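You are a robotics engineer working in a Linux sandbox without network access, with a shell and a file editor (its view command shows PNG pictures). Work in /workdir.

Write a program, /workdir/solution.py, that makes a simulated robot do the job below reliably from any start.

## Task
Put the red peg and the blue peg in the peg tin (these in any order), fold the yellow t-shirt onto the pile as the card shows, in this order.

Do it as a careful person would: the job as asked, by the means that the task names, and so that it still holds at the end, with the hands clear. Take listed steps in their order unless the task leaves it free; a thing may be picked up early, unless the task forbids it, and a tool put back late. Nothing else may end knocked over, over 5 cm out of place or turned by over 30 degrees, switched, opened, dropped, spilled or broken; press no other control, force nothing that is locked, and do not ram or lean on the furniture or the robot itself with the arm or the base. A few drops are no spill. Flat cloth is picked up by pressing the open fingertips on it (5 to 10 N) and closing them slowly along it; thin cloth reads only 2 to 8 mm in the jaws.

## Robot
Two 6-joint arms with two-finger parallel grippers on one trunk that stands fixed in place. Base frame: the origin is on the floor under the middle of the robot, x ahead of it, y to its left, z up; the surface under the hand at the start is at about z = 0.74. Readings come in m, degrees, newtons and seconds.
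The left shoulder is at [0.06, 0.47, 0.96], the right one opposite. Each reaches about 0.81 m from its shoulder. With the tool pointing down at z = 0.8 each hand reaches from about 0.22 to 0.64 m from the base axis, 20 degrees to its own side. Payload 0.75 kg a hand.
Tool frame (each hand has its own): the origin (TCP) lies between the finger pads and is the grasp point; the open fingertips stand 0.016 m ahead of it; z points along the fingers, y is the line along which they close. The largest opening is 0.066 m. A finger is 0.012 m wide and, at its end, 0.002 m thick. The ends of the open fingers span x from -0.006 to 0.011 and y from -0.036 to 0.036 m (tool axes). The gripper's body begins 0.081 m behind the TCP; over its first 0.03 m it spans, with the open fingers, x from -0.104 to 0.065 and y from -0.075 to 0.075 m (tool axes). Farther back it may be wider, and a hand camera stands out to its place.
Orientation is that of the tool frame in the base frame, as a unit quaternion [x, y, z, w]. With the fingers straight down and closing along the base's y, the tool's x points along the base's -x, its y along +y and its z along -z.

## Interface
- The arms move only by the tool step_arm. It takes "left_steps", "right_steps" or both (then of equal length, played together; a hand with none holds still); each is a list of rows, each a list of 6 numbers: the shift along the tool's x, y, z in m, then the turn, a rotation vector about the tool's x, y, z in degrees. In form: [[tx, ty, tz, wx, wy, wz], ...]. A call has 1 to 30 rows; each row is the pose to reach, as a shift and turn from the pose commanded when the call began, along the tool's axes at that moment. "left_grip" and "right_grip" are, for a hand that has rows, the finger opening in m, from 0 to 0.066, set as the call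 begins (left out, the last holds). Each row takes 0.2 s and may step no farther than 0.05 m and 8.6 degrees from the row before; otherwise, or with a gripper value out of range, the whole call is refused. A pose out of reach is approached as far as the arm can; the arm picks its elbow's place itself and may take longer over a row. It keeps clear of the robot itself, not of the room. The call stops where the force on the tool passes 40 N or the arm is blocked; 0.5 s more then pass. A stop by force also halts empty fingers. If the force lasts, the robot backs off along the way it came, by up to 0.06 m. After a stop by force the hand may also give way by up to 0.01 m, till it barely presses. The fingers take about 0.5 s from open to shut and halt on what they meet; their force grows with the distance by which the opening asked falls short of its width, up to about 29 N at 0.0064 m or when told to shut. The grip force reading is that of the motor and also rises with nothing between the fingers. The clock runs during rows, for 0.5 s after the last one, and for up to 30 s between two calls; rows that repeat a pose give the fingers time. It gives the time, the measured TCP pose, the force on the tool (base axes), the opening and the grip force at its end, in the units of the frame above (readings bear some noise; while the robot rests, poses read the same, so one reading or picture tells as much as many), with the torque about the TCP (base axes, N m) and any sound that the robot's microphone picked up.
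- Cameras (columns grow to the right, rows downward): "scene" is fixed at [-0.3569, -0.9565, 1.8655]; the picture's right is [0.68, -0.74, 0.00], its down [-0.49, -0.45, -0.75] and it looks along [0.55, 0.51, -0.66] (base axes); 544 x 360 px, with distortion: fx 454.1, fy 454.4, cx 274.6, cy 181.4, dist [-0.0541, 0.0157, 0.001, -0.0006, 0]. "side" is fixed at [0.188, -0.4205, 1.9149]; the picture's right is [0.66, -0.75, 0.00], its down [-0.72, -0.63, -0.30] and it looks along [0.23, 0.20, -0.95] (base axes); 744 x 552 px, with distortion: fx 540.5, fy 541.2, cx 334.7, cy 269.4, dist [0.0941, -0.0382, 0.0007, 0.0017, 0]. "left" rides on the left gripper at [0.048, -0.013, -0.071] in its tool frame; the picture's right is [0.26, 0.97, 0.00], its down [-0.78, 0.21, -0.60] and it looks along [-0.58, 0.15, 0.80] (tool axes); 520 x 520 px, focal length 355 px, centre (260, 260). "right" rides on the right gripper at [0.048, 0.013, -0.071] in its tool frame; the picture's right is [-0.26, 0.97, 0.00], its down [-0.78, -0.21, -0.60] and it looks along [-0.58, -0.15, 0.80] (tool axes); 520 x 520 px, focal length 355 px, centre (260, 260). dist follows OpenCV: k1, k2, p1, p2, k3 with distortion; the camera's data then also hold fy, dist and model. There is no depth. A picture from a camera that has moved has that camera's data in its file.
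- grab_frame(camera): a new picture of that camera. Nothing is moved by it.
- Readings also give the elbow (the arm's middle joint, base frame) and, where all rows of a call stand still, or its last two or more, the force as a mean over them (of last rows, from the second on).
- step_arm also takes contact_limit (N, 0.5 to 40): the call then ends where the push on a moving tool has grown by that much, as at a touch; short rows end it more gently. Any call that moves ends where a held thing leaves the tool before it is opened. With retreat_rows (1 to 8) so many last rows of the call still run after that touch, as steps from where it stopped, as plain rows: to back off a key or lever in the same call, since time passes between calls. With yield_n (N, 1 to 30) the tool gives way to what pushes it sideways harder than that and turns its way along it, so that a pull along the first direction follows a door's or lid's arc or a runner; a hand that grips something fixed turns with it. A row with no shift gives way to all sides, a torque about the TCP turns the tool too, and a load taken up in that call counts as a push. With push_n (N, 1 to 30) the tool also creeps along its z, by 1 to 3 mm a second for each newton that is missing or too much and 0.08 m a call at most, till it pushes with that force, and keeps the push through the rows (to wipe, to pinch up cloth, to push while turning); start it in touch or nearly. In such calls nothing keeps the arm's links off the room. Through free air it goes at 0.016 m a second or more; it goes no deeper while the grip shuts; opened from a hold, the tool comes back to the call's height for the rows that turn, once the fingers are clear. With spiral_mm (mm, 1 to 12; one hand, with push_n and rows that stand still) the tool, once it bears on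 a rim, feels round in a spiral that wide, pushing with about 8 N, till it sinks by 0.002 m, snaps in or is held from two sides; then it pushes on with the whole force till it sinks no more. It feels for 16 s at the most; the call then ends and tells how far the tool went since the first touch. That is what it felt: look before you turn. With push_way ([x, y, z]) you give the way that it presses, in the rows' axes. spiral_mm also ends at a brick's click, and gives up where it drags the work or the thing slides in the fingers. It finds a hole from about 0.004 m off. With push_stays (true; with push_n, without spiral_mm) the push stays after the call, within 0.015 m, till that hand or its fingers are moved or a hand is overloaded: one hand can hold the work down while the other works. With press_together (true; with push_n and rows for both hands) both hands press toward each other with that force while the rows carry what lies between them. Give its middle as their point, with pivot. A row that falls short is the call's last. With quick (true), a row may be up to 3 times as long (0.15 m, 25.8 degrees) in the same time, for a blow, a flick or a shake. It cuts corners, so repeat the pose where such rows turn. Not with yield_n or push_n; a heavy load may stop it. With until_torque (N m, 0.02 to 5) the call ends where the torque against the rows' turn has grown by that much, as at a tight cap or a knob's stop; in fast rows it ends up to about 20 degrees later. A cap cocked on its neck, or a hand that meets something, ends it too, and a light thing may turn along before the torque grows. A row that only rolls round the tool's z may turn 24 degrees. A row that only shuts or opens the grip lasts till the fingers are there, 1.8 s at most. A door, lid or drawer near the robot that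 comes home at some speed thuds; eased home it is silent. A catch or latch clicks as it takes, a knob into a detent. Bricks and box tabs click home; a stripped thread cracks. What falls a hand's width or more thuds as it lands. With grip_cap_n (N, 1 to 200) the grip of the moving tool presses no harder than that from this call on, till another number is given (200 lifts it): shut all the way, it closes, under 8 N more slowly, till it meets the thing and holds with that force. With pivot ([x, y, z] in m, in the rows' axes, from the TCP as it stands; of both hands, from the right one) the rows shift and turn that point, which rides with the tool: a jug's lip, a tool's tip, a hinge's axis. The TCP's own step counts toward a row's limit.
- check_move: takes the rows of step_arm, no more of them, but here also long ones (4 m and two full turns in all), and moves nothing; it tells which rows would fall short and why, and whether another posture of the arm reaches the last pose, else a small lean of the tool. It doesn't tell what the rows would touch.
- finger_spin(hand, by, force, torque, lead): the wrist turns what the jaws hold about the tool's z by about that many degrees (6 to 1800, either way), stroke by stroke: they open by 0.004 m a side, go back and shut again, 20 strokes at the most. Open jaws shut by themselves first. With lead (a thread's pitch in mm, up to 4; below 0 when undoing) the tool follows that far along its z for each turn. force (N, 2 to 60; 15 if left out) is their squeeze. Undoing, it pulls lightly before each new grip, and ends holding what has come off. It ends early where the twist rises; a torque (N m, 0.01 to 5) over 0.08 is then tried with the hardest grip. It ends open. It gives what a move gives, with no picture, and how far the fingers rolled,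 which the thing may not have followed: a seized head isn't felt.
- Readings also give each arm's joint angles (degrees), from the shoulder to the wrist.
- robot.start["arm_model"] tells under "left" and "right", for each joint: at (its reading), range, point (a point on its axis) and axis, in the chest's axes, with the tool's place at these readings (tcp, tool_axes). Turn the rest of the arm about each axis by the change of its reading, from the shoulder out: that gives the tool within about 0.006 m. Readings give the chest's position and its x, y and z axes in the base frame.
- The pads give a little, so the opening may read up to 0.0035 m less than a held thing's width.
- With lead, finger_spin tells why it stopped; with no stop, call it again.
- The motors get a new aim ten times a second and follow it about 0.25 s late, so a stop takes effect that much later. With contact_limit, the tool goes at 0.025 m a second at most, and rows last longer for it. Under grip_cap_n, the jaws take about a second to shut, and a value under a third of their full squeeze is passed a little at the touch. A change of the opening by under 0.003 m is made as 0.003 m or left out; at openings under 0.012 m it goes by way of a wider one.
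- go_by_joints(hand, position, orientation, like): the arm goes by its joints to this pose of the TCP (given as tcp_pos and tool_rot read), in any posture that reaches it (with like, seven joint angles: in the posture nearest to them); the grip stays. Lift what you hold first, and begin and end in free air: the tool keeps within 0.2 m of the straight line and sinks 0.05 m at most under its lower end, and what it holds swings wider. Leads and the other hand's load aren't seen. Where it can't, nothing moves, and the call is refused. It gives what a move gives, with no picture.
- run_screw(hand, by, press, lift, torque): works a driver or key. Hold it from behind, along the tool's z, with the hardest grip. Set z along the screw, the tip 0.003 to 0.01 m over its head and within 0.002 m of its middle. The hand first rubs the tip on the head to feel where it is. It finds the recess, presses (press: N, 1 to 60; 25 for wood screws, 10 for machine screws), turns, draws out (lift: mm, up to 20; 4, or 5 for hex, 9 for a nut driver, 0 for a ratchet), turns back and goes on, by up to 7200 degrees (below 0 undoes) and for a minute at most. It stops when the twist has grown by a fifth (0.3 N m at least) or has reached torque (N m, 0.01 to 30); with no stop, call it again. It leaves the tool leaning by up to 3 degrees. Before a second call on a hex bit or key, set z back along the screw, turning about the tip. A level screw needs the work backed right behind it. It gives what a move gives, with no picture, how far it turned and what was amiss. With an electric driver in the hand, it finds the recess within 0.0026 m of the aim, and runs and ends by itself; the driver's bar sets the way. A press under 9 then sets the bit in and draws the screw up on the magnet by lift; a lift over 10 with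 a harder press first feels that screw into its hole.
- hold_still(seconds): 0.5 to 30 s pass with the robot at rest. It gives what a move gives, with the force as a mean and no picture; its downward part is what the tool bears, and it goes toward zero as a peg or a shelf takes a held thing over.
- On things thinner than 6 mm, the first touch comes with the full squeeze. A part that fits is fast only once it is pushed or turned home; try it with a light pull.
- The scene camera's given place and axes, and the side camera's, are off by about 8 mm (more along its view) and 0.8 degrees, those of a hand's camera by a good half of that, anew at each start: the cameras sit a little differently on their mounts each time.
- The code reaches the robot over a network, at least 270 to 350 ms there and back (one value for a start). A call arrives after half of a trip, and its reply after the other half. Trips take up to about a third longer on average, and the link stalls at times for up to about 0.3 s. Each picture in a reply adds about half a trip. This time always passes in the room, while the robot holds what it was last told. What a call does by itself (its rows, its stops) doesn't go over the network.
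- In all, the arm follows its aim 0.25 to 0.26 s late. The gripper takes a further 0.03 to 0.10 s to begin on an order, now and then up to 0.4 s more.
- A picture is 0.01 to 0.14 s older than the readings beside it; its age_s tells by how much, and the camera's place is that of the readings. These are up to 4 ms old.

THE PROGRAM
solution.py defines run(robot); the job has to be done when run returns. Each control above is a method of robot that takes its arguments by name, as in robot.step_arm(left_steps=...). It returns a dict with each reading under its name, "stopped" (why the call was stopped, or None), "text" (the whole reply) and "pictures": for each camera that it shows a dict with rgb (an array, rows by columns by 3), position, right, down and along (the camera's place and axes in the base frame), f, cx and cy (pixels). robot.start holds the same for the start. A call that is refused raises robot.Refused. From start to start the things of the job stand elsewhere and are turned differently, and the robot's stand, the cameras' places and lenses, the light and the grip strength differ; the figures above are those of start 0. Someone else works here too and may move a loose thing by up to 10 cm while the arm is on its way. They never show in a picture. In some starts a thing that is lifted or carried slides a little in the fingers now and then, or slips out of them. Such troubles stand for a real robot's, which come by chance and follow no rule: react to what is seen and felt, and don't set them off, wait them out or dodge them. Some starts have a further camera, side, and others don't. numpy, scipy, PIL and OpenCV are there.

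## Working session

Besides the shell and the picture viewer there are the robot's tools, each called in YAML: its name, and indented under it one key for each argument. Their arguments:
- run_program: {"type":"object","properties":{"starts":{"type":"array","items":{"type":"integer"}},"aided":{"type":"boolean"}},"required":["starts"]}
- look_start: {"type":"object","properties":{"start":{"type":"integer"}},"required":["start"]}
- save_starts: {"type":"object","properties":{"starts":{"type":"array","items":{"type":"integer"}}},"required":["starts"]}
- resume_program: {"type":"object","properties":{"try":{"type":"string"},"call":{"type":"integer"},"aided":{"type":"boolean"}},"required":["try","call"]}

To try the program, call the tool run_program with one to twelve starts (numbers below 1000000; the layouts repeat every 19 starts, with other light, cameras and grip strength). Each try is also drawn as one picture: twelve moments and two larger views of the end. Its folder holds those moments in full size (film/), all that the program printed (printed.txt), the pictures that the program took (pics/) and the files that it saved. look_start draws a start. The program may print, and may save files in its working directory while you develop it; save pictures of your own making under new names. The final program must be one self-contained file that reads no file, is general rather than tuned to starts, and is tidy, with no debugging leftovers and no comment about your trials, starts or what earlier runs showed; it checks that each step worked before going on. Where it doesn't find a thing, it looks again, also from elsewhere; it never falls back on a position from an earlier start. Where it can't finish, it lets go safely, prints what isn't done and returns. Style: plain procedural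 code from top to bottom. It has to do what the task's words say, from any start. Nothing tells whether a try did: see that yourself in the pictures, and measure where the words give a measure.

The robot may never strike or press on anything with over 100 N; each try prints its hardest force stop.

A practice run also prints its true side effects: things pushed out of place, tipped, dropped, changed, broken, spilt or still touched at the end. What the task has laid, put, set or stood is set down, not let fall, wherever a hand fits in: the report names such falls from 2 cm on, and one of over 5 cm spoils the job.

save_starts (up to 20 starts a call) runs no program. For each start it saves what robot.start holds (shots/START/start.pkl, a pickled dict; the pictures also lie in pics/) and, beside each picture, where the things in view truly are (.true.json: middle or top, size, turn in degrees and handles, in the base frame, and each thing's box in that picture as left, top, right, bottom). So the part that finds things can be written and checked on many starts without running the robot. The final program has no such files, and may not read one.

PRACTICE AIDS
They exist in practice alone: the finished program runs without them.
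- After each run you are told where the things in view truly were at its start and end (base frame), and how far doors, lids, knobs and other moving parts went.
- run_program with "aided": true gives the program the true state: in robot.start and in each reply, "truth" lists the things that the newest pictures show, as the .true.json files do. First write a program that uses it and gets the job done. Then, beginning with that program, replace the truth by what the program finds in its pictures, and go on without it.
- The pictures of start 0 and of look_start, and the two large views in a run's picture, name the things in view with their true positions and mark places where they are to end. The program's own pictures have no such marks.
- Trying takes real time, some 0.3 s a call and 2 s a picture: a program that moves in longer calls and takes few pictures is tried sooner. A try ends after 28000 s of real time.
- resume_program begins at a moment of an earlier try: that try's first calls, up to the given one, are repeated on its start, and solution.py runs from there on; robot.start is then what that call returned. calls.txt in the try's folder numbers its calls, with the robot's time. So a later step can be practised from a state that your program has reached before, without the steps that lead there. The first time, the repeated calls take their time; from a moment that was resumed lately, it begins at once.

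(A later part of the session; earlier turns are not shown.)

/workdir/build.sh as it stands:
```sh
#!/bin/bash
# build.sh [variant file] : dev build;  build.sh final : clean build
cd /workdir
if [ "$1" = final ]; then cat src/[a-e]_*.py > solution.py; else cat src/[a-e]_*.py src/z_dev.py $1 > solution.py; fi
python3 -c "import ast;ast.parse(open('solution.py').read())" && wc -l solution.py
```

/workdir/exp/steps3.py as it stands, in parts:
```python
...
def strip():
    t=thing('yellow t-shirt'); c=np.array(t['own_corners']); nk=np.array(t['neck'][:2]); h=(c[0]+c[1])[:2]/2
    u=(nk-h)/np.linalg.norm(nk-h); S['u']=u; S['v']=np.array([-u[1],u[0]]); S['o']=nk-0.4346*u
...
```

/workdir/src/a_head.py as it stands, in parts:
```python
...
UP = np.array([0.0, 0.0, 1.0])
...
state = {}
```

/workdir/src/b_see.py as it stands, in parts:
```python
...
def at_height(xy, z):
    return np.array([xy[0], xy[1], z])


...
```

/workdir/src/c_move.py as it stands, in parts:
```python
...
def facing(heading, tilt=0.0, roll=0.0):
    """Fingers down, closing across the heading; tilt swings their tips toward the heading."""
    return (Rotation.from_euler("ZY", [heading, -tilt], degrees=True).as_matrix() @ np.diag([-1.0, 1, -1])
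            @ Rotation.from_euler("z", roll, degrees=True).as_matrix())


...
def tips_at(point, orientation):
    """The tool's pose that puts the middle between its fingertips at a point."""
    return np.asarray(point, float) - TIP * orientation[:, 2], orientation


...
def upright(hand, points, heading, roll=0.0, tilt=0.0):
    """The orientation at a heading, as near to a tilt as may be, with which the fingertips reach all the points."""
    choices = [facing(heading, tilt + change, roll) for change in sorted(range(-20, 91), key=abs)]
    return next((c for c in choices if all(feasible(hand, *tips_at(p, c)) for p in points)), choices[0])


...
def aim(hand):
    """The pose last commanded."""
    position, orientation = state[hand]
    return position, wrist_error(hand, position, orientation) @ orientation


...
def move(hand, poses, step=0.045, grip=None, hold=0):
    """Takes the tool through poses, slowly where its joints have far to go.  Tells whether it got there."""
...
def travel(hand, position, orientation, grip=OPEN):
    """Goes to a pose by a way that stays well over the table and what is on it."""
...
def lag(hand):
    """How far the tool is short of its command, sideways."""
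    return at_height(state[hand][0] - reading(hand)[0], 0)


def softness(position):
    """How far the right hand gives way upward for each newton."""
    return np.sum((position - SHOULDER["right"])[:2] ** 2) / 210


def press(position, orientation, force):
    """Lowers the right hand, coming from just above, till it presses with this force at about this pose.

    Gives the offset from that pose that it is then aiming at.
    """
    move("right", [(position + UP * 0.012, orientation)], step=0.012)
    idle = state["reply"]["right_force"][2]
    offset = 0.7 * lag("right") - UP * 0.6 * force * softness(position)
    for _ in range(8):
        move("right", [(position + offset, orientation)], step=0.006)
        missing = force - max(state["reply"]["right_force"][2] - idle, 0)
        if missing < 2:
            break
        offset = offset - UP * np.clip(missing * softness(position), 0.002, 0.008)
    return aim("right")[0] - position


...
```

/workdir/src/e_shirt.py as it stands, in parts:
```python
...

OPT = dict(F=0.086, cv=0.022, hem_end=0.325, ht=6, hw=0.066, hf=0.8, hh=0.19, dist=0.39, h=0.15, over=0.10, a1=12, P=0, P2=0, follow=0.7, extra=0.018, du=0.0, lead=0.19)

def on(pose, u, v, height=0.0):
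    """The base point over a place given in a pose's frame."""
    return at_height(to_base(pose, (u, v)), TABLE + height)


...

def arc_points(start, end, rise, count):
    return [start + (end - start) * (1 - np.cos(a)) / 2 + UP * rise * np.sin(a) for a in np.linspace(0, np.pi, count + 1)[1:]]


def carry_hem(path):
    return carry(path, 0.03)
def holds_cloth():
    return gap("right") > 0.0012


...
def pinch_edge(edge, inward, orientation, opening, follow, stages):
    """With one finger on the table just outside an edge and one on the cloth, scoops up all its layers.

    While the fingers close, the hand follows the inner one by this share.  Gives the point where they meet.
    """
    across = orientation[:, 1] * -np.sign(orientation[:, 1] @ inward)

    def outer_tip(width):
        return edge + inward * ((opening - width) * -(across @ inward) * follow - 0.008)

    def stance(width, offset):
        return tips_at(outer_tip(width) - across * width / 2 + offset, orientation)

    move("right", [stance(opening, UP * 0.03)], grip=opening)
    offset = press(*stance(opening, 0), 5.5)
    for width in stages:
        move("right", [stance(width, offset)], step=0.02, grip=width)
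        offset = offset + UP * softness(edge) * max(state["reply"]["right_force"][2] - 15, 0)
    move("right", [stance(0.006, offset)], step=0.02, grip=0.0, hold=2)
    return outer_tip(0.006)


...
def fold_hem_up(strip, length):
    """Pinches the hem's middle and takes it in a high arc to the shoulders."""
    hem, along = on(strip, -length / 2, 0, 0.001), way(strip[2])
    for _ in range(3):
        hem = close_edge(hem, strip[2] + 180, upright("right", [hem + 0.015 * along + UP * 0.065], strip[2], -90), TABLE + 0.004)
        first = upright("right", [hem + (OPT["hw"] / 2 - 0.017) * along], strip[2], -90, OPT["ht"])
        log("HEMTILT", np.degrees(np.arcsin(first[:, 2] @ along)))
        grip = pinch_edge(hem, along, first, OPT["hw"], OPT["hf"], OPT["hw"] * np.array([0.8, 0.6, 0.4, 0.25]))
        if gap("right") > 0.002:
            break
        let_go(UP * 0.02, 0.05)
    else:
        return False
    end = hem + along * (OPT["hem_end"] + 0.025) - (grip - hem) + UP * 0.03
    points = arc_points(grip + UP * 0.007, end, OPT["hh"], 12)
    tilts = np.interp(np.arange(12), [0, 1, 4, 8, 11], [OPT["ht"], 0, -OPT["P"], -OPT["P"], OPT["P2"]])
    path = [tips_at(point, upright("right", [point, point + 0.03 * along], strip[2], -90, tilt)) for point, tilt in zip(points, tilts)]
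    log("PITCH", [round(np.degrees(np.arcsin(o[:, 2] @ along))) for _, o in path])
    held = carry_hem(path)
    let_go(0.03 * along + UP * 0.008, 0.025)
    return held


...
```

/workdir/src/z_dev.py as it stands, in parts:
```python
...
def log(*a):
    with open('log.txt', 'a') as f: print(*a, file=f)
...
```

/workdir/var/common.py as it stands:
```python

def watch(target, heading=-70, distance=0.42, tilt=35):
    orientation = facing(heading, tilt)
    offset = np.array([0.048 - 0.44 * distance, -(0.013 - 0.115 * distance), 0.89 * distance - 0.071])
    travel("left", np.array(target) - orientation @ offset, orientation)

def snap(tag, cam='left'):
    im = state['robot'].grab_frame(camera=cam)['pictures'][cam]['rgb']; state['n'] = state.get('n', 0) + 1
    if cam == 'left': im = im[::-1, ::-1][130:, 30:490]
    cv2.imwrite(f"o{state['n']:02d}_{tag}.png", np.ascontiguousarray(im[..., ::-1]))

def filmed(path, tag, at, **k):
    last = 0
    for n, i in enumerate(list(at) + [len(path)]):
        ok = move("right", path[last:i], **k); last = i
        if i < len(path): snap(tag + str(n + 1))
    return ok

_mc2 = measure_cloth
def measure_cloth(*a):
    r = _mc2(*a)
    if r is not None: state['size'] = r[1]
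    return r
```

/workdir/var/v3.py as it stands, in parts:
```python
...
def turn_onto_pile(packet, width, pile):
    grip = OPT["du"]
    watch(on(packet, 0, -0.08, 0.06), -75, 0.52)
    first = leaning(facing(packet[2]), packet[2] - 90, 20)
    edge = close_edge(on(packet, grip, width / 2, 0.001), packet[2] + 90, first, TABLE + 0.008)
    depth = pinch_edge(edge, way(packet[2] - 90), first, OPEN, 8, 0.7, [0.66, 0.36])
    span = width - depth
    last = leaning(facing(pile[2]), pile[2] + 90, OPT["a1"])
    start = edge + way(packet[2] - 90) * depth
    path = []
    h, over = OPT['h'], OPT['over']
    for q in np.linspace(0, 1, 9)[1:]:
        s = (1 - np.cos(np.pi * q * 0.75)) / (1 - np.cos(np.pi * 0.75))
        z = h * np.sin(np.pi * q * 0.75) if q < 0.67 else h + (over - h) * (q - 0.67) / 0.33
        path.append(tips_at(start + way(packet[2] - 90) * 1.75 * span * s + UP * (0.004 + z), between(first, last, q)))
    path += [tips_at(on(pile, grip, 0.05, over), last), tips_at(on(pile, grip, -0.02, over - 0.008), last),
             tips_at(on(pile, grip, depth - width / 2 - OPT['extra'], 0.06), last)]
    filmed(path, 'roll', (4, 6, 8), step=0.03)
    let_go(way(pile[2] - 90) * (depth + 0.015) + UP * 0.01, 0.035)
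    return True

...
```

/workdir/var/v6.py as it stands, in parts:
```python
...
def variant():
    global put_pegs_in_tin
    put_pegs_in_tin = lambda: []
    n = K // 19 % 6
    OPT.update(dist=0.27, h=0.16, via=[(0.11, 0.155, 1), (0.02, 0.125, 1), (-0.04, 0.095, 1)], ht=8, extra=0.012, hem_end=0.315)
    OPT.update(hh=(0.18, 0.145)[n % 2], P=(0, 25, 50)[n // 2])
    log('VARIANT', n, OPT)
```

```bash
cd /workdir; cat src/d_pegs.py src/z_dev.py; cat sm.sh os_.py fin.py ks.py
```

```text
# ---------------------------------------------------------------- pegs

PEG_AREA = ((0.44, 0.12), (0.25, 0.36))         # middle and half size of the left hand's part of the table
PEG_LOOKOUTS = [(0.38, 0.15), (0.36, 0.0), (0.38, 0.28), (0.33, -0.1), (0.52, 0.1), (0.3, 0.1), (0.52, 0.3)]


def grip_over(point, axis, like=None):
    """An orientation of the left hand that closes across an axis at a point; None if out of reach."""
    outward = bearing(point - SHOULDER["left"])
    middle = outward if like is None else outward + np.clip(wrap(like - outward), -60, 60)
    heading = middle + wrap(axis - middle, 180)
    for angle in range(0, 31, 3):
        for direction in (outward, 180):
            orientation = leaning(facing(heading), direction, angle)
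            if all(feasible("left", *tips_at(point + UP * z, orientation)) for z in (-0.004, 0.07)):
                return orientation
    return None


def heading_of(orientation):
    return bearing(orientation[:, 1]) - 90


def locate_tin(hint=None):
    """Finds the tin from above, then from close by.  Gives its pose and the close view, or None."""
    for spot in ([] if hint is None else [hint[:2]]) + PEG_LOOKOUTS:
        tin = find_tin(look("left", at_height(spot, TABLE), 0.4), PEG_AREA[0], 0.33)
        for _ in range(3):
            orientation = None if tin is None else grip_over(at_height(tin, TIN_RIM), tin[2])
            if orientation is None:
                break
            view = hover("left", at_height(tin[:2] + 0.035 * orientation[:2, 0], TIN_RIM), orientation, 0.07)
            before, tin = tin, find_tin(view, tin, 0.12)
            if tin is not None and np.linalg.norm(tin[:2] - before[:2]) < 0.025:
                return tin, view
    return None


def in_tin(view, colour, tin):
    return any(len(head) > 60 and np.all(np.abs(to_own(tin, head.mean(0))) < (0.066, 0.033))
               for head in blobs(view, colour, PEG_TOP + 0.002, tin, 0.1, 0.001))


def locate_peg(colour, hint=None):
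    """Finds a peg from above, then from just over it.  Gives its pose, or None."""
    for spot in ([] if hint is None else [hint[:2]]) + PEG_LOOKOUTS:
        peg = find_peg(look("left", at_height(spot, TABLE), 0.38), colour, *PEG_AREA)
        for _ in range(3):
            orientation = None if peg is None else grip_over(at_height(peg, TABLE), peg[2])
            if orientation is None:
                break
            view = hover("left", at_height(peg[:2] + 0.025 * unit(heading_of(orientation) + 180), TABLE), orientation, 0.065)
            before, peg = peg, find_peg(view, colour, peg, 0.15)
            if peg is not None and np.linalg.norm(peg[:2] - before[:2]) < 0.02:
                return peg
    return None


def lower_to(point, orientation, grip=None):
    """Brings the left hand's fingertips down to a point, allowing for how the arm trails its command."""
    move("left", [tips_at(point + UP * 0.04, orientation)], step=0.03, grip=grip)
    trail = state["left"][0] - reading("left")[0]
    move("left", [tips_at(point + UP * 0.02 + 0.7 * trail, orientation)], step=0.015)
    trail = 0.3 * trail + 0.7 * (state["left"][0] - reading("left")[0])
    move("left", [tips_at(point + trail, orientation)], step=0.01)


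def holds_peg():
    return 0.008 < gap("left") < 0.022


def carry_peg(peg, tin, side):
    """Takes a peg by its middle and lays it along one side of the tin.  Gives the place where that ended."""
    grasp = grip_over(at_height(peg, TABLE), peg[2], heading_of(aim("left")[1]))
    if grasp is None:
        return peg
    lower_to(at_height(peg, TABLE + 0.003), grasp, grip=0.042)
    move("left", [], grip=0.0, hold=2)
    slot = at_height(to_base(tin, (0, 0.011 * side)), TABLE + 0.009)
    release = grip_over(slot, tin[2], heading_of(grasp))
    if holds_peg() and release is not None:
        dip = 0.045 * abs((release @ grasp.T @ at_height(unit(peg[2]), 0))[2])
        high = TIN_RIM + 0.032 + dip
        move("left", [tips_at(at_height(peg, high), grasp)], step=0.02)
        if holds_peg():
            move("left", [tips_at(at_height(slot, high), release)], step=0.03)
        if holds_peg():
            lower_to(slot + UP * dip, release)
            move("left", [], grip=gap("left") + 0.011, hold=1)
    position, orientation = reading("left")[0], aim("left")[1]
    move("left", [(position - lag("left") + UP * 0.07, orientation)], step=0.02, grip=max(gap("left"), 0.025))
    return position


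def put_pegs_in_tin():
    """Gives the colours of the pegs that are not seen in the tin at the end."""
    missing, tin, hints = ["red", "blue"], None, {}
    for attempt in range(9):
        found = locate_tin(tin)
        if found is None:
            break
        tin, view = found
        if attempt == 0:
            above = look("left", at_height(tin, TABLE), 0.42)
            seeming = find_tin(above, tin, 0.08)
            if seeming is not None:
                tin = calibrate([above, view], seeming, tin, "green", TIN, TIN_RIM)
        missing = [colour for colour in ("red", "blue") if not in_tin(view, colour, tin)]
        if not missing or attempt == 8:
            break
        colour = missing[attempt // 3 % len(missing)]
        peg = locate_peg(colour, hints.get(colour))
        if peg is not None:
            others = blobs(view, "blue" if colour == "red" else "red", PEG_TOP, tin, 0.06, 0.001)
            side = -np.sign(to_own(tin, others[0].mean(0))[1]) if others and len(missing) == 1 else 1
            hints[colour] = carry_peg(peg, tin, side)
    return missing


# ---- development hooks
import os, re, time, pickle
np.set_printoptions(precision=4, suppress=True, linewidth=200)
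K = int(re.search(r'start(\d+)', os.getcwd()).group(1)) if 'start' in os.getcwd() else 0
def log(*a):
    with open('log.txt', 'a') as f: print(*a, file=f)
def _short(x):
    if isinstance(x, dict): return 'view'
    if isinstance(x, (tuple, list)): return '(' + ','.join(_short(y) for y in x) + ')' if len(x) < 6 else '[..]'
    if isinstance(x, np.ndarray): return str(x.round(3)) if x.size <= 3 else '#'
    return f'{x:.4f}' if isinstance(x, float) else str(x)
def _trace(name):
    f = globals()[name]
    def g(*a, **k):
        r = f(*a, **k); log(f"{state['reply']['time']:.1f} #{state.get('calls',0)} {name}{_short(a)} -> {_short(r)}"); return r
    globals()[name] = g
_move = move
def move(hand, poses, **k):
    r = _move(hand, poses, **k); y = state['reply']; p = reading(hand)[0]
    log(f"      mv t={y['time']:.1f} #{state.get('calls',0)} p={p} d={((p-state[hand][0])*1000).round().astype(int)} F={y[hand+'_force']} gap={gap(hand)}", '' if r else 'STOP ' + str(y['stopped']) + ' '.join(l for l in y['text'].split('\n') if 'out of reach' in l), [l for l in y['text'].split('\n') if 'sound' in l.lower() or 'heard' in l] or '')
    return r
def dump(view, pose, reach, z, tag, outl=()):
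    pts, own = plane(pose, reach, 0.001); im = sample(view, 'rgb', pts, z).copy()
    for o, c in outl:
        q = (to_own(np.array(pose), o) - own[0, 0]) / 0.001; cv2.polylines(im, [np.round(q[:, ::-1] * 16).astype(np.int32)], True, c, 1, cv2.LINE_AA, shift=4)
    state['n'] = state.get('n', 0) + 1; cv2.imwrite(f"o{state['n']:02d}_{tag}.png", im[::-1, ::-1, ::-1])
_mc = measure_cloth
def measure_cloth(view, z, guess):
    r = _mc(view, z, guess)
    if r is not None:
        box = to_base(r[0], np.array([(1, 1), (1, -1), (-1, -1), (-1, 1)]) * r[1] / 2)
        if z > PILE_TOP:
            dump(view, guess, (0.17, 0.15), z, 'final', [(box, (255, 0, 0)), (to_base(guess, FOLDED), (0, 0, 255))]); log('FINAL', (to_own(guess, r[0]) * 1000).round(), round(r[0][2] - guess[2], 1), (r[1] * 1000).round(), round(len(r[2]) * 4e-6 / np.prod(r[1]), 3))
        elif r[1][0] > 0.33: dump(view, r[0], (0.25, 0.15), z, 'strip', [(box, (255, 0, 0))])
        else: dump(view, r[0], (0.17, 0.15), z, 'packet', [(box, (255, 0, 0))])
    return r
_fs = find_shirt
def find_shirt(view, left_of=-1.0):
    r = _fs(view, left_of)
    if left_of > -1 and r is not None: dump(view, (*to_base(r, (0.22, 0.06)), r[2]), (0.25, 0.22), TABLE + .003, 'half', [(to_base(r, SHIRT), (255, 0, 0))])
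    return r
_fsl = find_sleeve
def find_sleeve(view, shirt, side, *a):
    r = _fsl(view, shirt, side, *a)
    if a: dump(view, (*to_base(shirt, (0.3, 0.19 * side)), shirt[2]), (0.11, 0.11), TABLE + .003, 'sl' + 'RxL'[side + 1], [(to_base(shirt, SHIRT), (255, 0, 0))] + ([] if r is None else [(to_base(r, SHIRT), (0, 0, 255))]))
    return r
_cal = calibrate
def calibrate(views, *a):
    r = _cal(views, *a); log('ERR', views[0]['hand'], state[views[0]['hand'] + '_error']); return r
for _n in 'find_tin find_peg in_tin carry_peg calibrate find_shirt find_sleeve find_pile fold_corner fold_sleeve press slide measure_cloth edge_offset pinch_edge fold_hem_up turn_onto_pile'.split(): _trace(_n)
class _Count:
    def __init__(s, r): s.r = r; s.start = r.start; s.Refused = r.Refused
    def step_arm(s, **k): state['calls'] = state.get('calls', 0) + 1; return s.r.step_arm(**k)
    def grab_frame(s, **k): state['calls'] = state.get('calls', 0) + 1; return s.r.grab_frame(**k)
_tp = take_picture
def take_picture(hand):
    v = _tp(hand); y = state['reply']
    pickle.dump((hand, y['pictures'][hand], reading(hand), state.get(hand + '_error', np.zeros(3))), open(f"v{state['calls']:03d}.pkl", 'wb')); return v
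_run = run
def run(robot):
    if 'variant' in globals(): variant()
    _run(_Count(robot))
# sm.sh RUN : one line per try
for d in $(ls -d runs/$1_* | sort -t t -k3 -n); do echo ${d##*start} $(grep -h -E "VARIANT" $d/log.txt | cut -c1-10) $(grep -h -E "^HEMTILT|^TURN|FINAL" $d/log.txt | cut -c1-48) stops $(grep -c STOP $d/log.txt) slides $(grep -c " slide" $d/log.txt); done
# os_.py RUN tags [H] [cols] [starts] : sheet of the dumped pictures
import sys,glob,re
from tools import *
run=sys.argv[1]; tags=sys.argv[2].split(','); H=int(sys.argv[3]) if len(sys.argv)>3 else 300; cols=int(sys.argv[4]) if len(sys.argv)>4 else 6
only=sys.argv[5].split(',') if len(sys.argv)>5 else None
ims=[];lab=[]
for d in sorted([d for r in run.split(',') for d in glob.glob(f'runs/{r}_*')],key=lambda d:[int(x) for x in re.findall(r'\d+',d)]):
    if only and d.split('start')[-1] not in only: continue
    for t in tags:
        f=sorted(glob.glob(f'{d}/o*_{t.rstrip("0")}.png'))
        ims.append(np.array(Image.open(f[0 if t.endswith('0') else -1]).convert('RGB')) if f else np.zeros((340,100,3),np.uint8)); lab.append(d.split('start')[-1]+' '+t)
ims=[cv2.resize(i,(int(i.shape[1]*H/i.shape[0]),H),interpolation=cv2.INTER_AREA) for i in ims]
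for i,l in zip(ims,lab): cv2.putText(i,l,(2,12),0,0.42,(0,255,0),1,cv2.LINE_AA)
rows=[np.hstack(ims[i:i+cols]) for i in range(0,len(ims),cols)]; W=max(r.shape[1] for r in rows)
Image.fromarray(np.vstack([np.pad(r,((0,0),(0,W-r.shape[1]),(0,0))) for r in rows])).save('v/a.png')
# fin.py RUN starts [cols]: last right-camera picture, enlarged top view with the pile's true outline
import sys
from rp import *
ims=[]
ks=sys.argv[2].split(',') if len(sys.argv)>2 and sys.argv[2]!='all' else sorted((d.split('start')[-1] for d in glob.glob(f'runs/{sys.argv[1]}_*')),key=int)
cols=int(sys.argv[3]) if len(sys.argv)>3 else 4
for k in ks:
    d=f'runs/{sys.argv[1]}_start{k}'; L=open(d+'/log.txt').read().split('\n'); l=[l for l in L if 'measure_cloth' in l and '0.7940' in l]
    if not l: continue
    l=l[-1]; n=int(re.search(r'#(\d+)',l).group(1)); p=[float(x) for x in re.search(r'\[(.*?)\]',l).group(1).split()]
    state.clear(); v=vw(d,n); im=top(v,p,(0.14,0.13),PILE_TOP+.008,0.0007,outl=[(to_base(p,np.array([(1,1),(1,-1),(-1,-1),(-1,1)])*[.1145,.0945]),(0,0,255))]); cv2.putText(im,k,(2,14),0,0.5,(0,255,0),1); ims.append(im)
while len(ims)%cols: ims.append(ims[0]*0)
cv2.imwrite('v/a.png',np.vstack([np.hstack(ims[i:i+cols]) for i in range(0,len(ims),cols)])[...,::-1])
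# ks.py MOD lay:variant ... : fresh start numbers
import sys,glob
used={int(d.split('start')[-1]) for d in glob.glob('runs/*_start*')}; m=int(sys.argv[1]); out=[]
for a in sys.argv[2:]:
    l,n=map(int,a.split(':')); k=next(k for k in range(912,99999) if k%19==l and k//19%m==n and k not in used); used.add(k); out.append(k)
print(out)
```

```bash
cd /workdir; bash sm.sh 020; python3 os_.py 020 strip,packet0,final 270 9
```

```text
937 VARIANT 1 HEMTILT 7.999999999999998 TURN 0 0 FINAL [-7. -3.] 1.0 [224. 183.] 0.862 stops 1 slides 1
950 VARIANT 2 HEMTILT 1.0000000000000002 TURN 0 12 FINAL [-5. 7.] -1.5 [194. 187.] 0.833 stops 1 slides 4
971 VARIANT 3 HEMTILT 6.0 TURN 0 12 FINAL [-5. -7.] 4.5 [219. 175.] 0.925 stops 0 slides 1
974 VARIANT 3 HEMTILT 0.9999999999999998 TURN 0 12 FINAL [1. 7.] -2.0 [214. 187.] 0.821 stops 0 slides 4
989 VARIANT 4 HEMTILT 6.000000000000001 TURN 0 12 FINAL [-16. -14.] 4.5 [202. 180.] 0.817 stops 1 slides 3
994 VARIANT 4 HEMTILT 8.0 TURN 6 6 FINAL [-9. 1.] 1.5 [208. 186.] 0.828 stops 0 slides 1
1012 VARIANT 5 HEMTILT 5.0 TURN 0 12 FINAL [-6. 12.] 5.5 [210. 191.] 0.82 stops 0 slides 4
1026 VARIANT 0 HEMTILT 0.0 TURN 0 12 FINAL [-11. 6.] 2.5 [192. 187.] 0.927 stops 0 slides 7
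1027 VARIANT 0 HEMTILT 8.000000000000004 TURN 0 12 FINAL [-10. -2.] 3.5 [207. 201.] 0.799 stops 0 slides 4
1077 VARIANT 2 HEMTILT 8.0 TURN 0 6 FINAL [-12. -32.] 5.0 [196. 156.] 0.923 stops 1 slides 1
1131 VARIANT 5 HEMTILT 3.0 TURN 0 12 FINAL [-0. 11.] -4.5 [222. 198.] 0.827 stops 0 slides 1
1161 VARIANT 1 HEMTILT 6.999999999999999 TURN 0 12 FINAL [-7. -2.] 1.5 [223. 189.] 0.83 stops 1 slides 2
```

View /workdir/v/a.png

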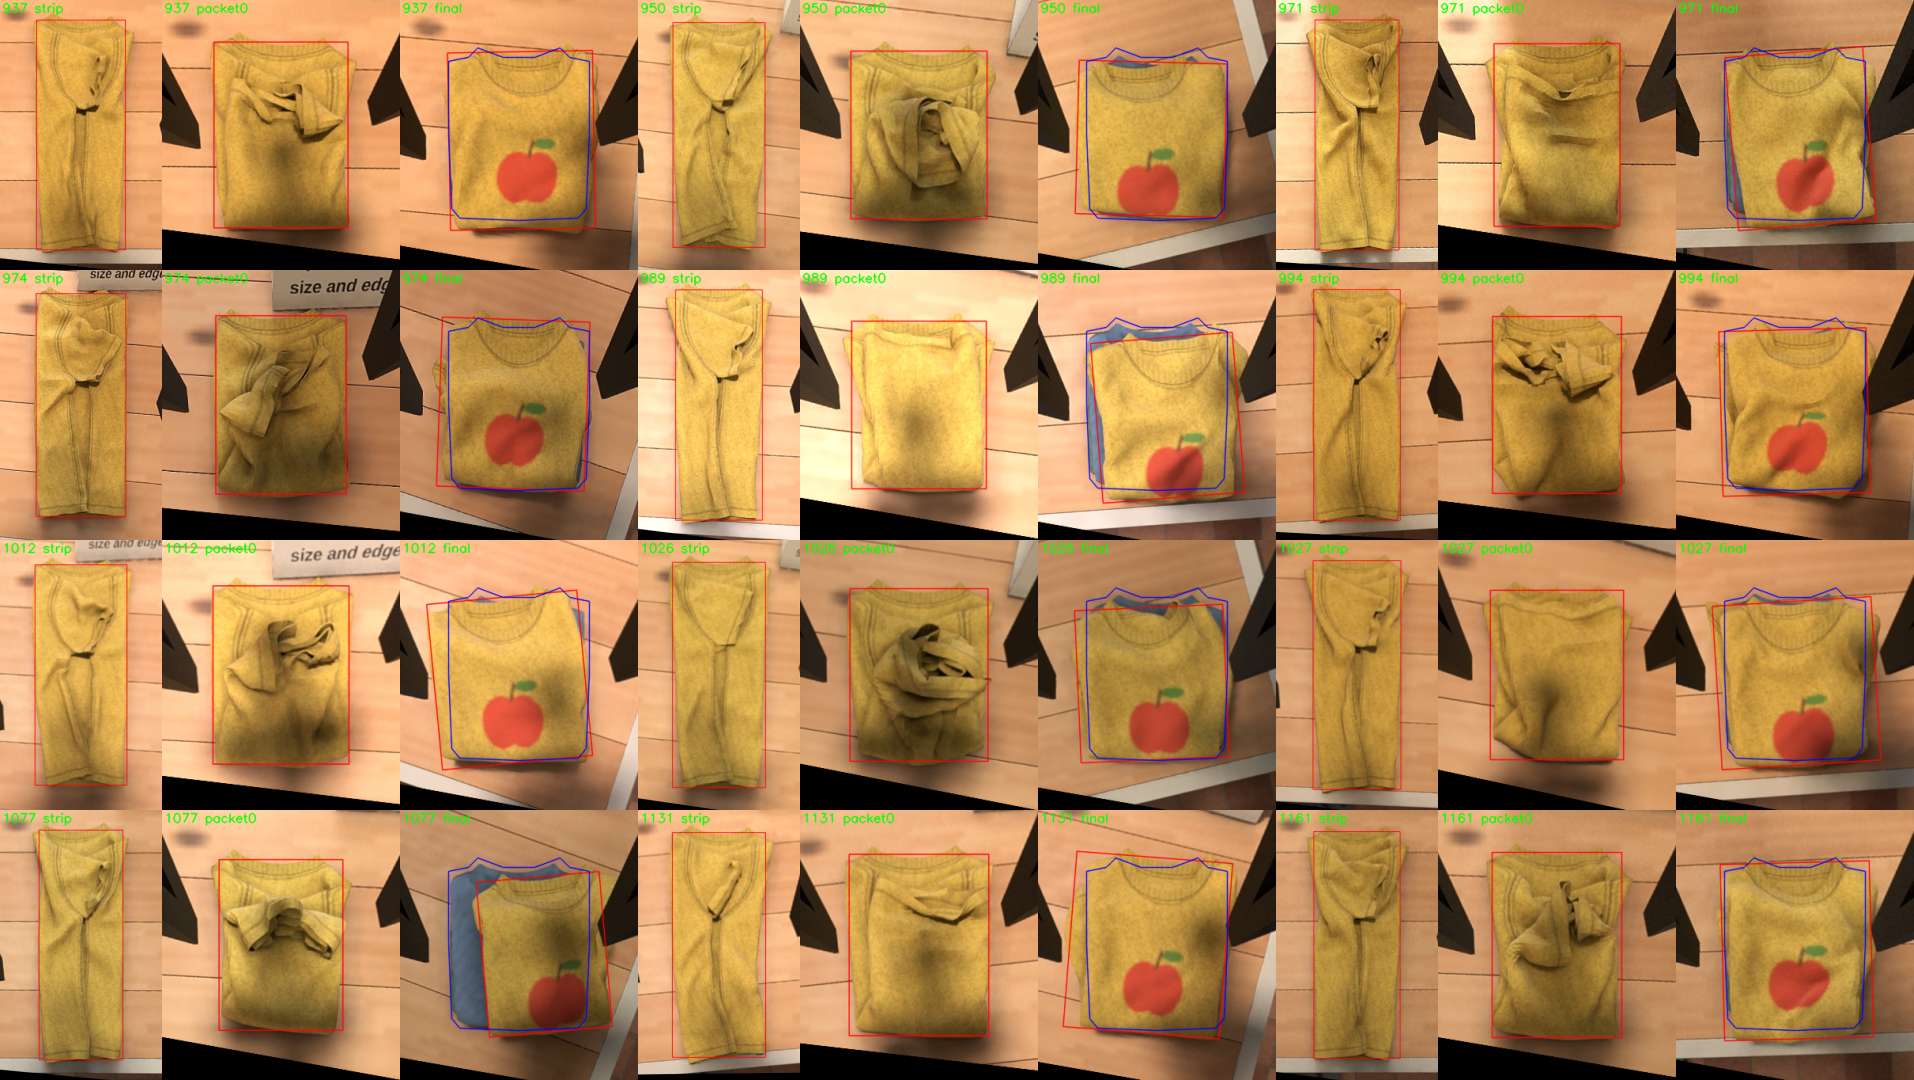

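```bash
cd /workdir
for k in 989 1131 937 1077 950; do echo == $k; grep -A13 "^HEMTILT" runs/020_start$k/log.txt | cut -c1-130 | sed 's/      mv //'; done
```

```text
== 989
HEMTILT 6.000000000000001
t=126.0 #73 p=[ 0.2761 -0.1947  0.7969] d=[2 4 7] F=[1.1, 0.6, 2.4] gap=0.0661  
t=127.2 #74 p=[ 0.2767 -0.1947  0.7779] d=[2 4 6] F=[1.7, 0.3, 2.2] gap=0.0661  
t=128.6 #75 p=[ 0.2745 -0.1975  0.7642] d=[2 4 6] F=[1.2, 2.6, 2.9] gap=0.0661  
t=129.6 #76 p=[ 0.2745 -0.1971  0.7613] d=[2 5 6] F=[0.6, 1.1, 5.1] gap=0.0661  
t=130.6 #77 p=[ 0.2747 -0.1974  0.7602] d=[2 4 6] F=[-1.7, -0.9, 7.4] gap=0.0658  
130.6 #77 press([ 0.274 -0.199  0.76 ],#,5.5000) -> [-0.002 -0.003 -0.007]
t=132.2 #78 p=[ 0.2789 -0.1964  0.7601] d=[2 5 7] F=[-1.4, -1.6, 9.4] gap=0.0531  
t=133.8 #79 p=[ 0.2821 -0.1953  0.7605] d=[2 6 8] F=[-2.8, -2.1, 13.5] gap=0.0397  
t=135.3 #80 p=[ 0.2861 -0.1945  0.7604] d=[2 6 9] F=[-6.1, -4.8, 18.2] gap=0.0258  
t=136.8 #81 p=[ 0.2892 -0.1936  0.761 ] d=[2 7 8] F=[-2.5, -1.8, 12.7] gap=0.0162  
t=138.2 #82 p=[ 0.2908 -0.1929  0.7613] d=[0 8 9] F=[-4.4, -4.3, 15.2] gap=0.0078  
138.2 #82 pinch_edge[..] -> [ 0.291 -0.198  0.741]
PITCH [8, 0, -17, -33, -36, -27, -16, -8, -2, 1, 2, 2]
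== 1131
HEMTILT 3.0
t=120.1 #64 p=[ 0.2738 -0.1707  0.7945] d=[3 5 6] F=[1.9, 1.5, 3.5] gap=0.066  
t=121.3 #65 p=[ 0.2729 -0.1705  0.7762] d=[3 5 5] F=[0.5, 1.6, 3.7] gap=0.066  
t=122.8 #66 p=[ 0.2703 -0.1738  0.7617] d=[2 5 5] F=[1.0, 2.3, 3.5] gap=0.066  
t=123.9 #67 p=[ 0.2709 -0.1734  0.7597] d=[2 5 6] F=[-0.2, 1.4, 8.4] gap=0.066  
123.9 #67 press([ 0.27  -0.175  0.759],#,5.5000) -> [-0.002 -0.003 -0.005]
t=125.5 #68 p=[ 0.2722 -0.1739  0.7595] d=[0 5 7] F=[-4.9, -4.8, 10.8] gap=0.0529  
t=126.6 #69 p=[ 0.2755 -0.1744  0.7597] d=[-1  5  7] F=[-4.0, -4.9, 12.4] gap=0.0382  
t=128.2 #70 p=[ 0.2793 -0.1745  0.7598] d=[-1  6  8] F=[-5.9, -6.0, 15.0] gap=0.0253  
t=129.7 #71 p=[ 0.2828 -0.1749  0.76  ] d=[-1  6  8] F=[-5.6, -6.2, 14.5] gap=0.0158  
t=131.2 #72 p=[ 0.2845 -0.1746  0.7605] d=[-2  6  9] F=[-6.1, -6.1, 14.8] gap=0.0066  
131.2 #72 pinch_edge[..] -> [ 0.286 -0.177  0.741]
PITCH [8, 0, -17, -33, -47, -38, -26, -17, -11, -7, -5, 0]
t=134.1 #73 p=[ 0.3607 -0.1866  0.8941] d=[ 1 -2  1] F=[-8.2, -6.3, 0.0] gap=0.0061  
== 937
HEMTILT 7.999999999999998
t=111.2 #63 p=[ 0.3218 -0.2897  0.7964] d=[3 4 5] F=[0.7, 1.9, 3.5] gap=0.066  
t=112.4 #64 p=[ 0.3212 -0.2902  0.7778] d=[3 3 4] F=[2.4, 1.4, 3.1] gap=0.066  
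t=113.9 #65 p=[ 0.3195 -0.2915  0.7638] d=[3 4 4] F=[2.0, 1.4, 3.9] gap=0.066  
t=114.9 #66 p=[ 0.3191 -0.2916  0.7618] d=[2 4 4] F=[2.0, 1.1, 3.8] gap=0.066  
t=115.9 #67 p=[ 0.3193 -0.2917  0.7607] d=[2 4 5] F=[0.7, -0.2, 11.5] gap=0.066  
115.9 #67 press([ 0.319 -0.293  0.761],#,5.5000) -> [-0.002 -0.002 -0.006]
t=117.5 #68 p=[ 0.3162 -0.2918  0.7595] d=[-5  4  5] F=[-12.1, -3.7, 18.0] gap=0.0534  
t=119.2 #69 p=[ 0.3226 -0.292   0.7591] d=[0 0 0] F=[1.1, 0.3, 2.8] gap=0.0399 STOP stopped in row 1 (right hand): the he
t=120.2 #70 p=[ 0.3258 -0.2924  0.7588] d=[-3  3  5] F=[-7.3, -2.2, 18.3] gap=0.0245  
t=121.8 #71 p=[ 0.3311 -0.2917  0.7597] d=[0 4 5] F=[-7.6, -2.3, 12.9] gap=0.0167  
t=123.2 #72 p=[ 0.3349 -0.2914  0.76  ] d=[0 4 6] F=[-7.1, -3.5, 16.0] gap=0.008  
123.2 #72 pinch_edge[..] -> [ 0.336 -0.293  0.741]
PITCH [8, 0, 0, 0, 0, 0, 0, 0, 0, 0, 0, 0]
== 1077
HEMTILT 8.0
t=111.8 #64 p=[ 0.2794 -0.2922  0.7962] d=[4 0 5] F=[1.4, 1.5, 3.5] gap=0.066  
t=113.1 #65 p=[ 0.2792 -0.2914  0.7782] d=[4 1 5] F=[1.8, 1.7, 3.1] gap=0.066  
t=114.5 #66 p=[ 0.278  -0.2924  0.7646] d=[5 1 4] F=[1.2, 0.3, 4.6] gap=0.066  
t=115.6 #67 p=[ 0.2783 -0.2921  0.7637] d=[6 1 5] F=[0.8, -0.2, 12.4] gap=0.066  
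115.6 #67 press([ 0.275 -0.293  0.761],#,5.5000) -> [-0.003 -0.001 -0.003]
t=117.1 #68 p=[ 0.2775 -0.2923  0.7622] d=[1 1 5] F=[-7.6, -3.6, 16.6] gap=0.0515  
t=118.7 #69 p=[ 0.2808 -0.2925  0.7613] d=[0 1 4] F=[-7.0, -2.9, 12.2] gap=0.0387  
t=119.7 #70 p=[ 0.2849 -0.2924  0.761 ] d=[0 1 5] F=[-5.7, -3.4, 8.4] gap=0.026  
t=121.2 #71 p=[ 0.2881 -0.2923  0.7599] d=[1 1 5] F=[-6.1, -3.4, 10.3] gap=0.0164  
t=122.7 #72 p=[ 0.292  -0.2925  0.7604] d=[1 1 6] F=[-7.0, -4.2, 12.4] gap=0.0065  
122.7 #72 pinch_edge[..] -> [ 0.292 -0.293  0.741]
PITCH [8, 0, -8, -17, -25, -25, -25, -24, -17, -14, -8, 0]
t=125.2 #73 p=[ 0.3599 -0.2948  0.9251] d=[-2 -1  0] F=[-6.6, -4.3, -2.1] gap=0.0065  
== 950
HEMTILT 1.0000000000000002
t=135.2 #79 p=[ 0.2813 -0.3092  0.7941] d=[5 3 7] F=[2.0, 0.7, 2.7] gap=0.0655  
t=136.4 #80 p=[ 0.2811 -0.309   0.7745] d=[5 3 5] F=[2.7, 1.1, 3.9] gap=0.0655  
t=137.8 #81 p=[ 0.2793 -0.3102  0.762 ] d=[6 4 6] F=[2.2, 1.2, 5.2] gap=0.0658  
t=138.8 #82 p=[ 0.2793 -0.31    0.7605] d=[6 4 6] F=[0.5, 0.9, 7.8] gap=0.0658  
138.8 #82 press([ 0.276 -0.312  0.758],#,5.5000) -> [-0.003 -0.002 -0.003]
t=140.3 #83 p=[ 0.2805 -0.3102  0.7598] d=[3 3 5] F=[-5.2, -2.6, 11.8] gap=0.0525  
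t=141.9 #84 p=[ 0.2855 -0.3097  0.7598] d=[4 3 6] F=[-5.1, -2.4, 15.1] gap=0.0393  
t=143.4 #85 p=[ 0.2895 -0.3089  0.7601] d=[5 4 6] F=[-5.9, -2.5, 16.1] gap=0.0268  
t=144.4 #86 p=[ 0.2926 -0.3083  0.7605] d=[5 4 6] F=[-5.7, -2.7, 15.1] gap=0.0151  
t=145.8 #87 p=[ 0.2944 -0.3082  0.7604] d=[3 3 6] F=[-6.0, -3.0, 17.2] gap=0.0068  
145.8 #87 pinch_edge[..] -> [ 0.292 -0.31   0.741]
PITCH [8, 0, -8, -17, -25, -25, -25, -25, -18, -15, -8, 0]
t=148.3 #88 p=[ 0.3607 -0.3027  0.9264] d=[ 0 -2  1] F=[-7.6, -3.0, -0.9] gap=0.0057  
```

```bash
cd /workdir; python3 - <<'E'
import re
s=open('src/e_shirt.py').read()
old=s[s.index('    points = arc_points(grip + UP * 0.007'):s.index('    log("PITCH"')]
new='''    path = []
    for share, height, tilt in OPT["knots"]:
        point = grip + (at_height(end, grip[2]) - grip) * share + UP * height
        path.append(tips_at(point, upright("right", [point, point + 0.03 * along], strip[2], -90, tilt)))
'''
s=s.replace(old,new)
s=s.replace('''def arc_points(start, end, rise, count):
    return [start + (end - start) * (1 - np.cos(a)) / 2 + UP * rise * np.sin(a) for a in np.linspace(0, np.pi, count + 1)[1:]]


''','')
s=s.replace('offset = press(*stance(opening, 0), 5.5)','offset = press(*stance(opening, 0), OPT["soft"] if opening == OPT["hw"] and follow == OPT["hf"] else 5.5)')
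s=s.replace('OPT = dict(F=0.086,','OPT = dict(soft=5.5, via=[(0.11, 0.155, 1), (0.02, 0.125, 1), (-0.04, 0.095, 1)], F=0.086,')
s=s.replace('hem_end=0.325, ht=6','hem_end=0.315, ht=7').replace('dist=0.39, h=0.15','dist=0.27, h=0.16').replace('extra=0.018','extra=0.012')
open('src/e_shirt.py','w').write(s)
c=open('src/c_move.py').read()
old=c[c.index('    offset = 0.7 * lag("right") - UP * 0.6'):c.index('    return aim("right")[0] - position')]
new='''    offset = 0.7 * lag("right") - UP * (0.6 * force * softness(position) if force > 4 else 0)
    for _ in range(12):
        move("right", [(position + offset, orientation)], step=0.006)
        missing = force - max(state["reply"]["right_force"][2] - idle, 0)
        if missing < (2 if force > 4 else 1):
            break
        offset = offset - UP * np.clip(missing * softness(position), 0.002 if force > 4 else 0.0012, 0.008)
'''
open('src/c_move.py','w').write(c.replace(old,new))
E
cat > var/v7.py <<'E'

_hem = fold_hem_up
def fold_hem_up(strip, length):
    watch(on(strip, -0.02, 0, 0.07), -75, 0.45, 40)
    r = _hem(strip, length)
    travel("left", np.array([0.33, 0.4, 1.05]), facing(0))
    return r

def carry_hem(path):
    snap('hem0')
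    filmed(path, 'hem', (2, 4, 6), step=0.03)
    return holds_cloth()

KN = [[(0.04, 0.025, 3), (0.2, 0.07, -12), (0.4, 0.125, -25), (0.6, 0.145, -25), (0.8, 0.125, -20), (0.93, 0.08, -10), (1, 0.03, 0)],
      [(0.04, 0.02, 3), (0.2, 0.052, -12), (0.4, 0.085, -25), (0.6, 0.105, -25), (0.8, 0.10, -20), (0.93, 0.07, -10), (1, 0.03, 0)],
      [(0.04, 0.02, 3), (0.2, 0.04, -12), (0.4, 0.055, -25), (0.6, 0.062, -25), (0.8, 0.062, -20), (0.93, 0.052, -10), (1, 0.03, 0)]]
def variant():
    global put_pegs_in_tin
    put_pegs_in_tin = lambda: []
    n = K // 19 % 6
    OPT.update(soft=(3.0, 5.5)[n % 2], knots=KN[n // 2])
    log('VARIANT', n, OPT)
E
./build.sh "var/common.py var/v7.py"; python3 ks.py 6 2:0 3:0 4:1 6:1 7:2 9:2 8:3 17:3 10:4 18:4 11:5 1:5
```

```text
1017 solution.py
[1028, 915, 935, 1051, 957, 959, 977, 986, 998, 1006, 1018, 1008]
```

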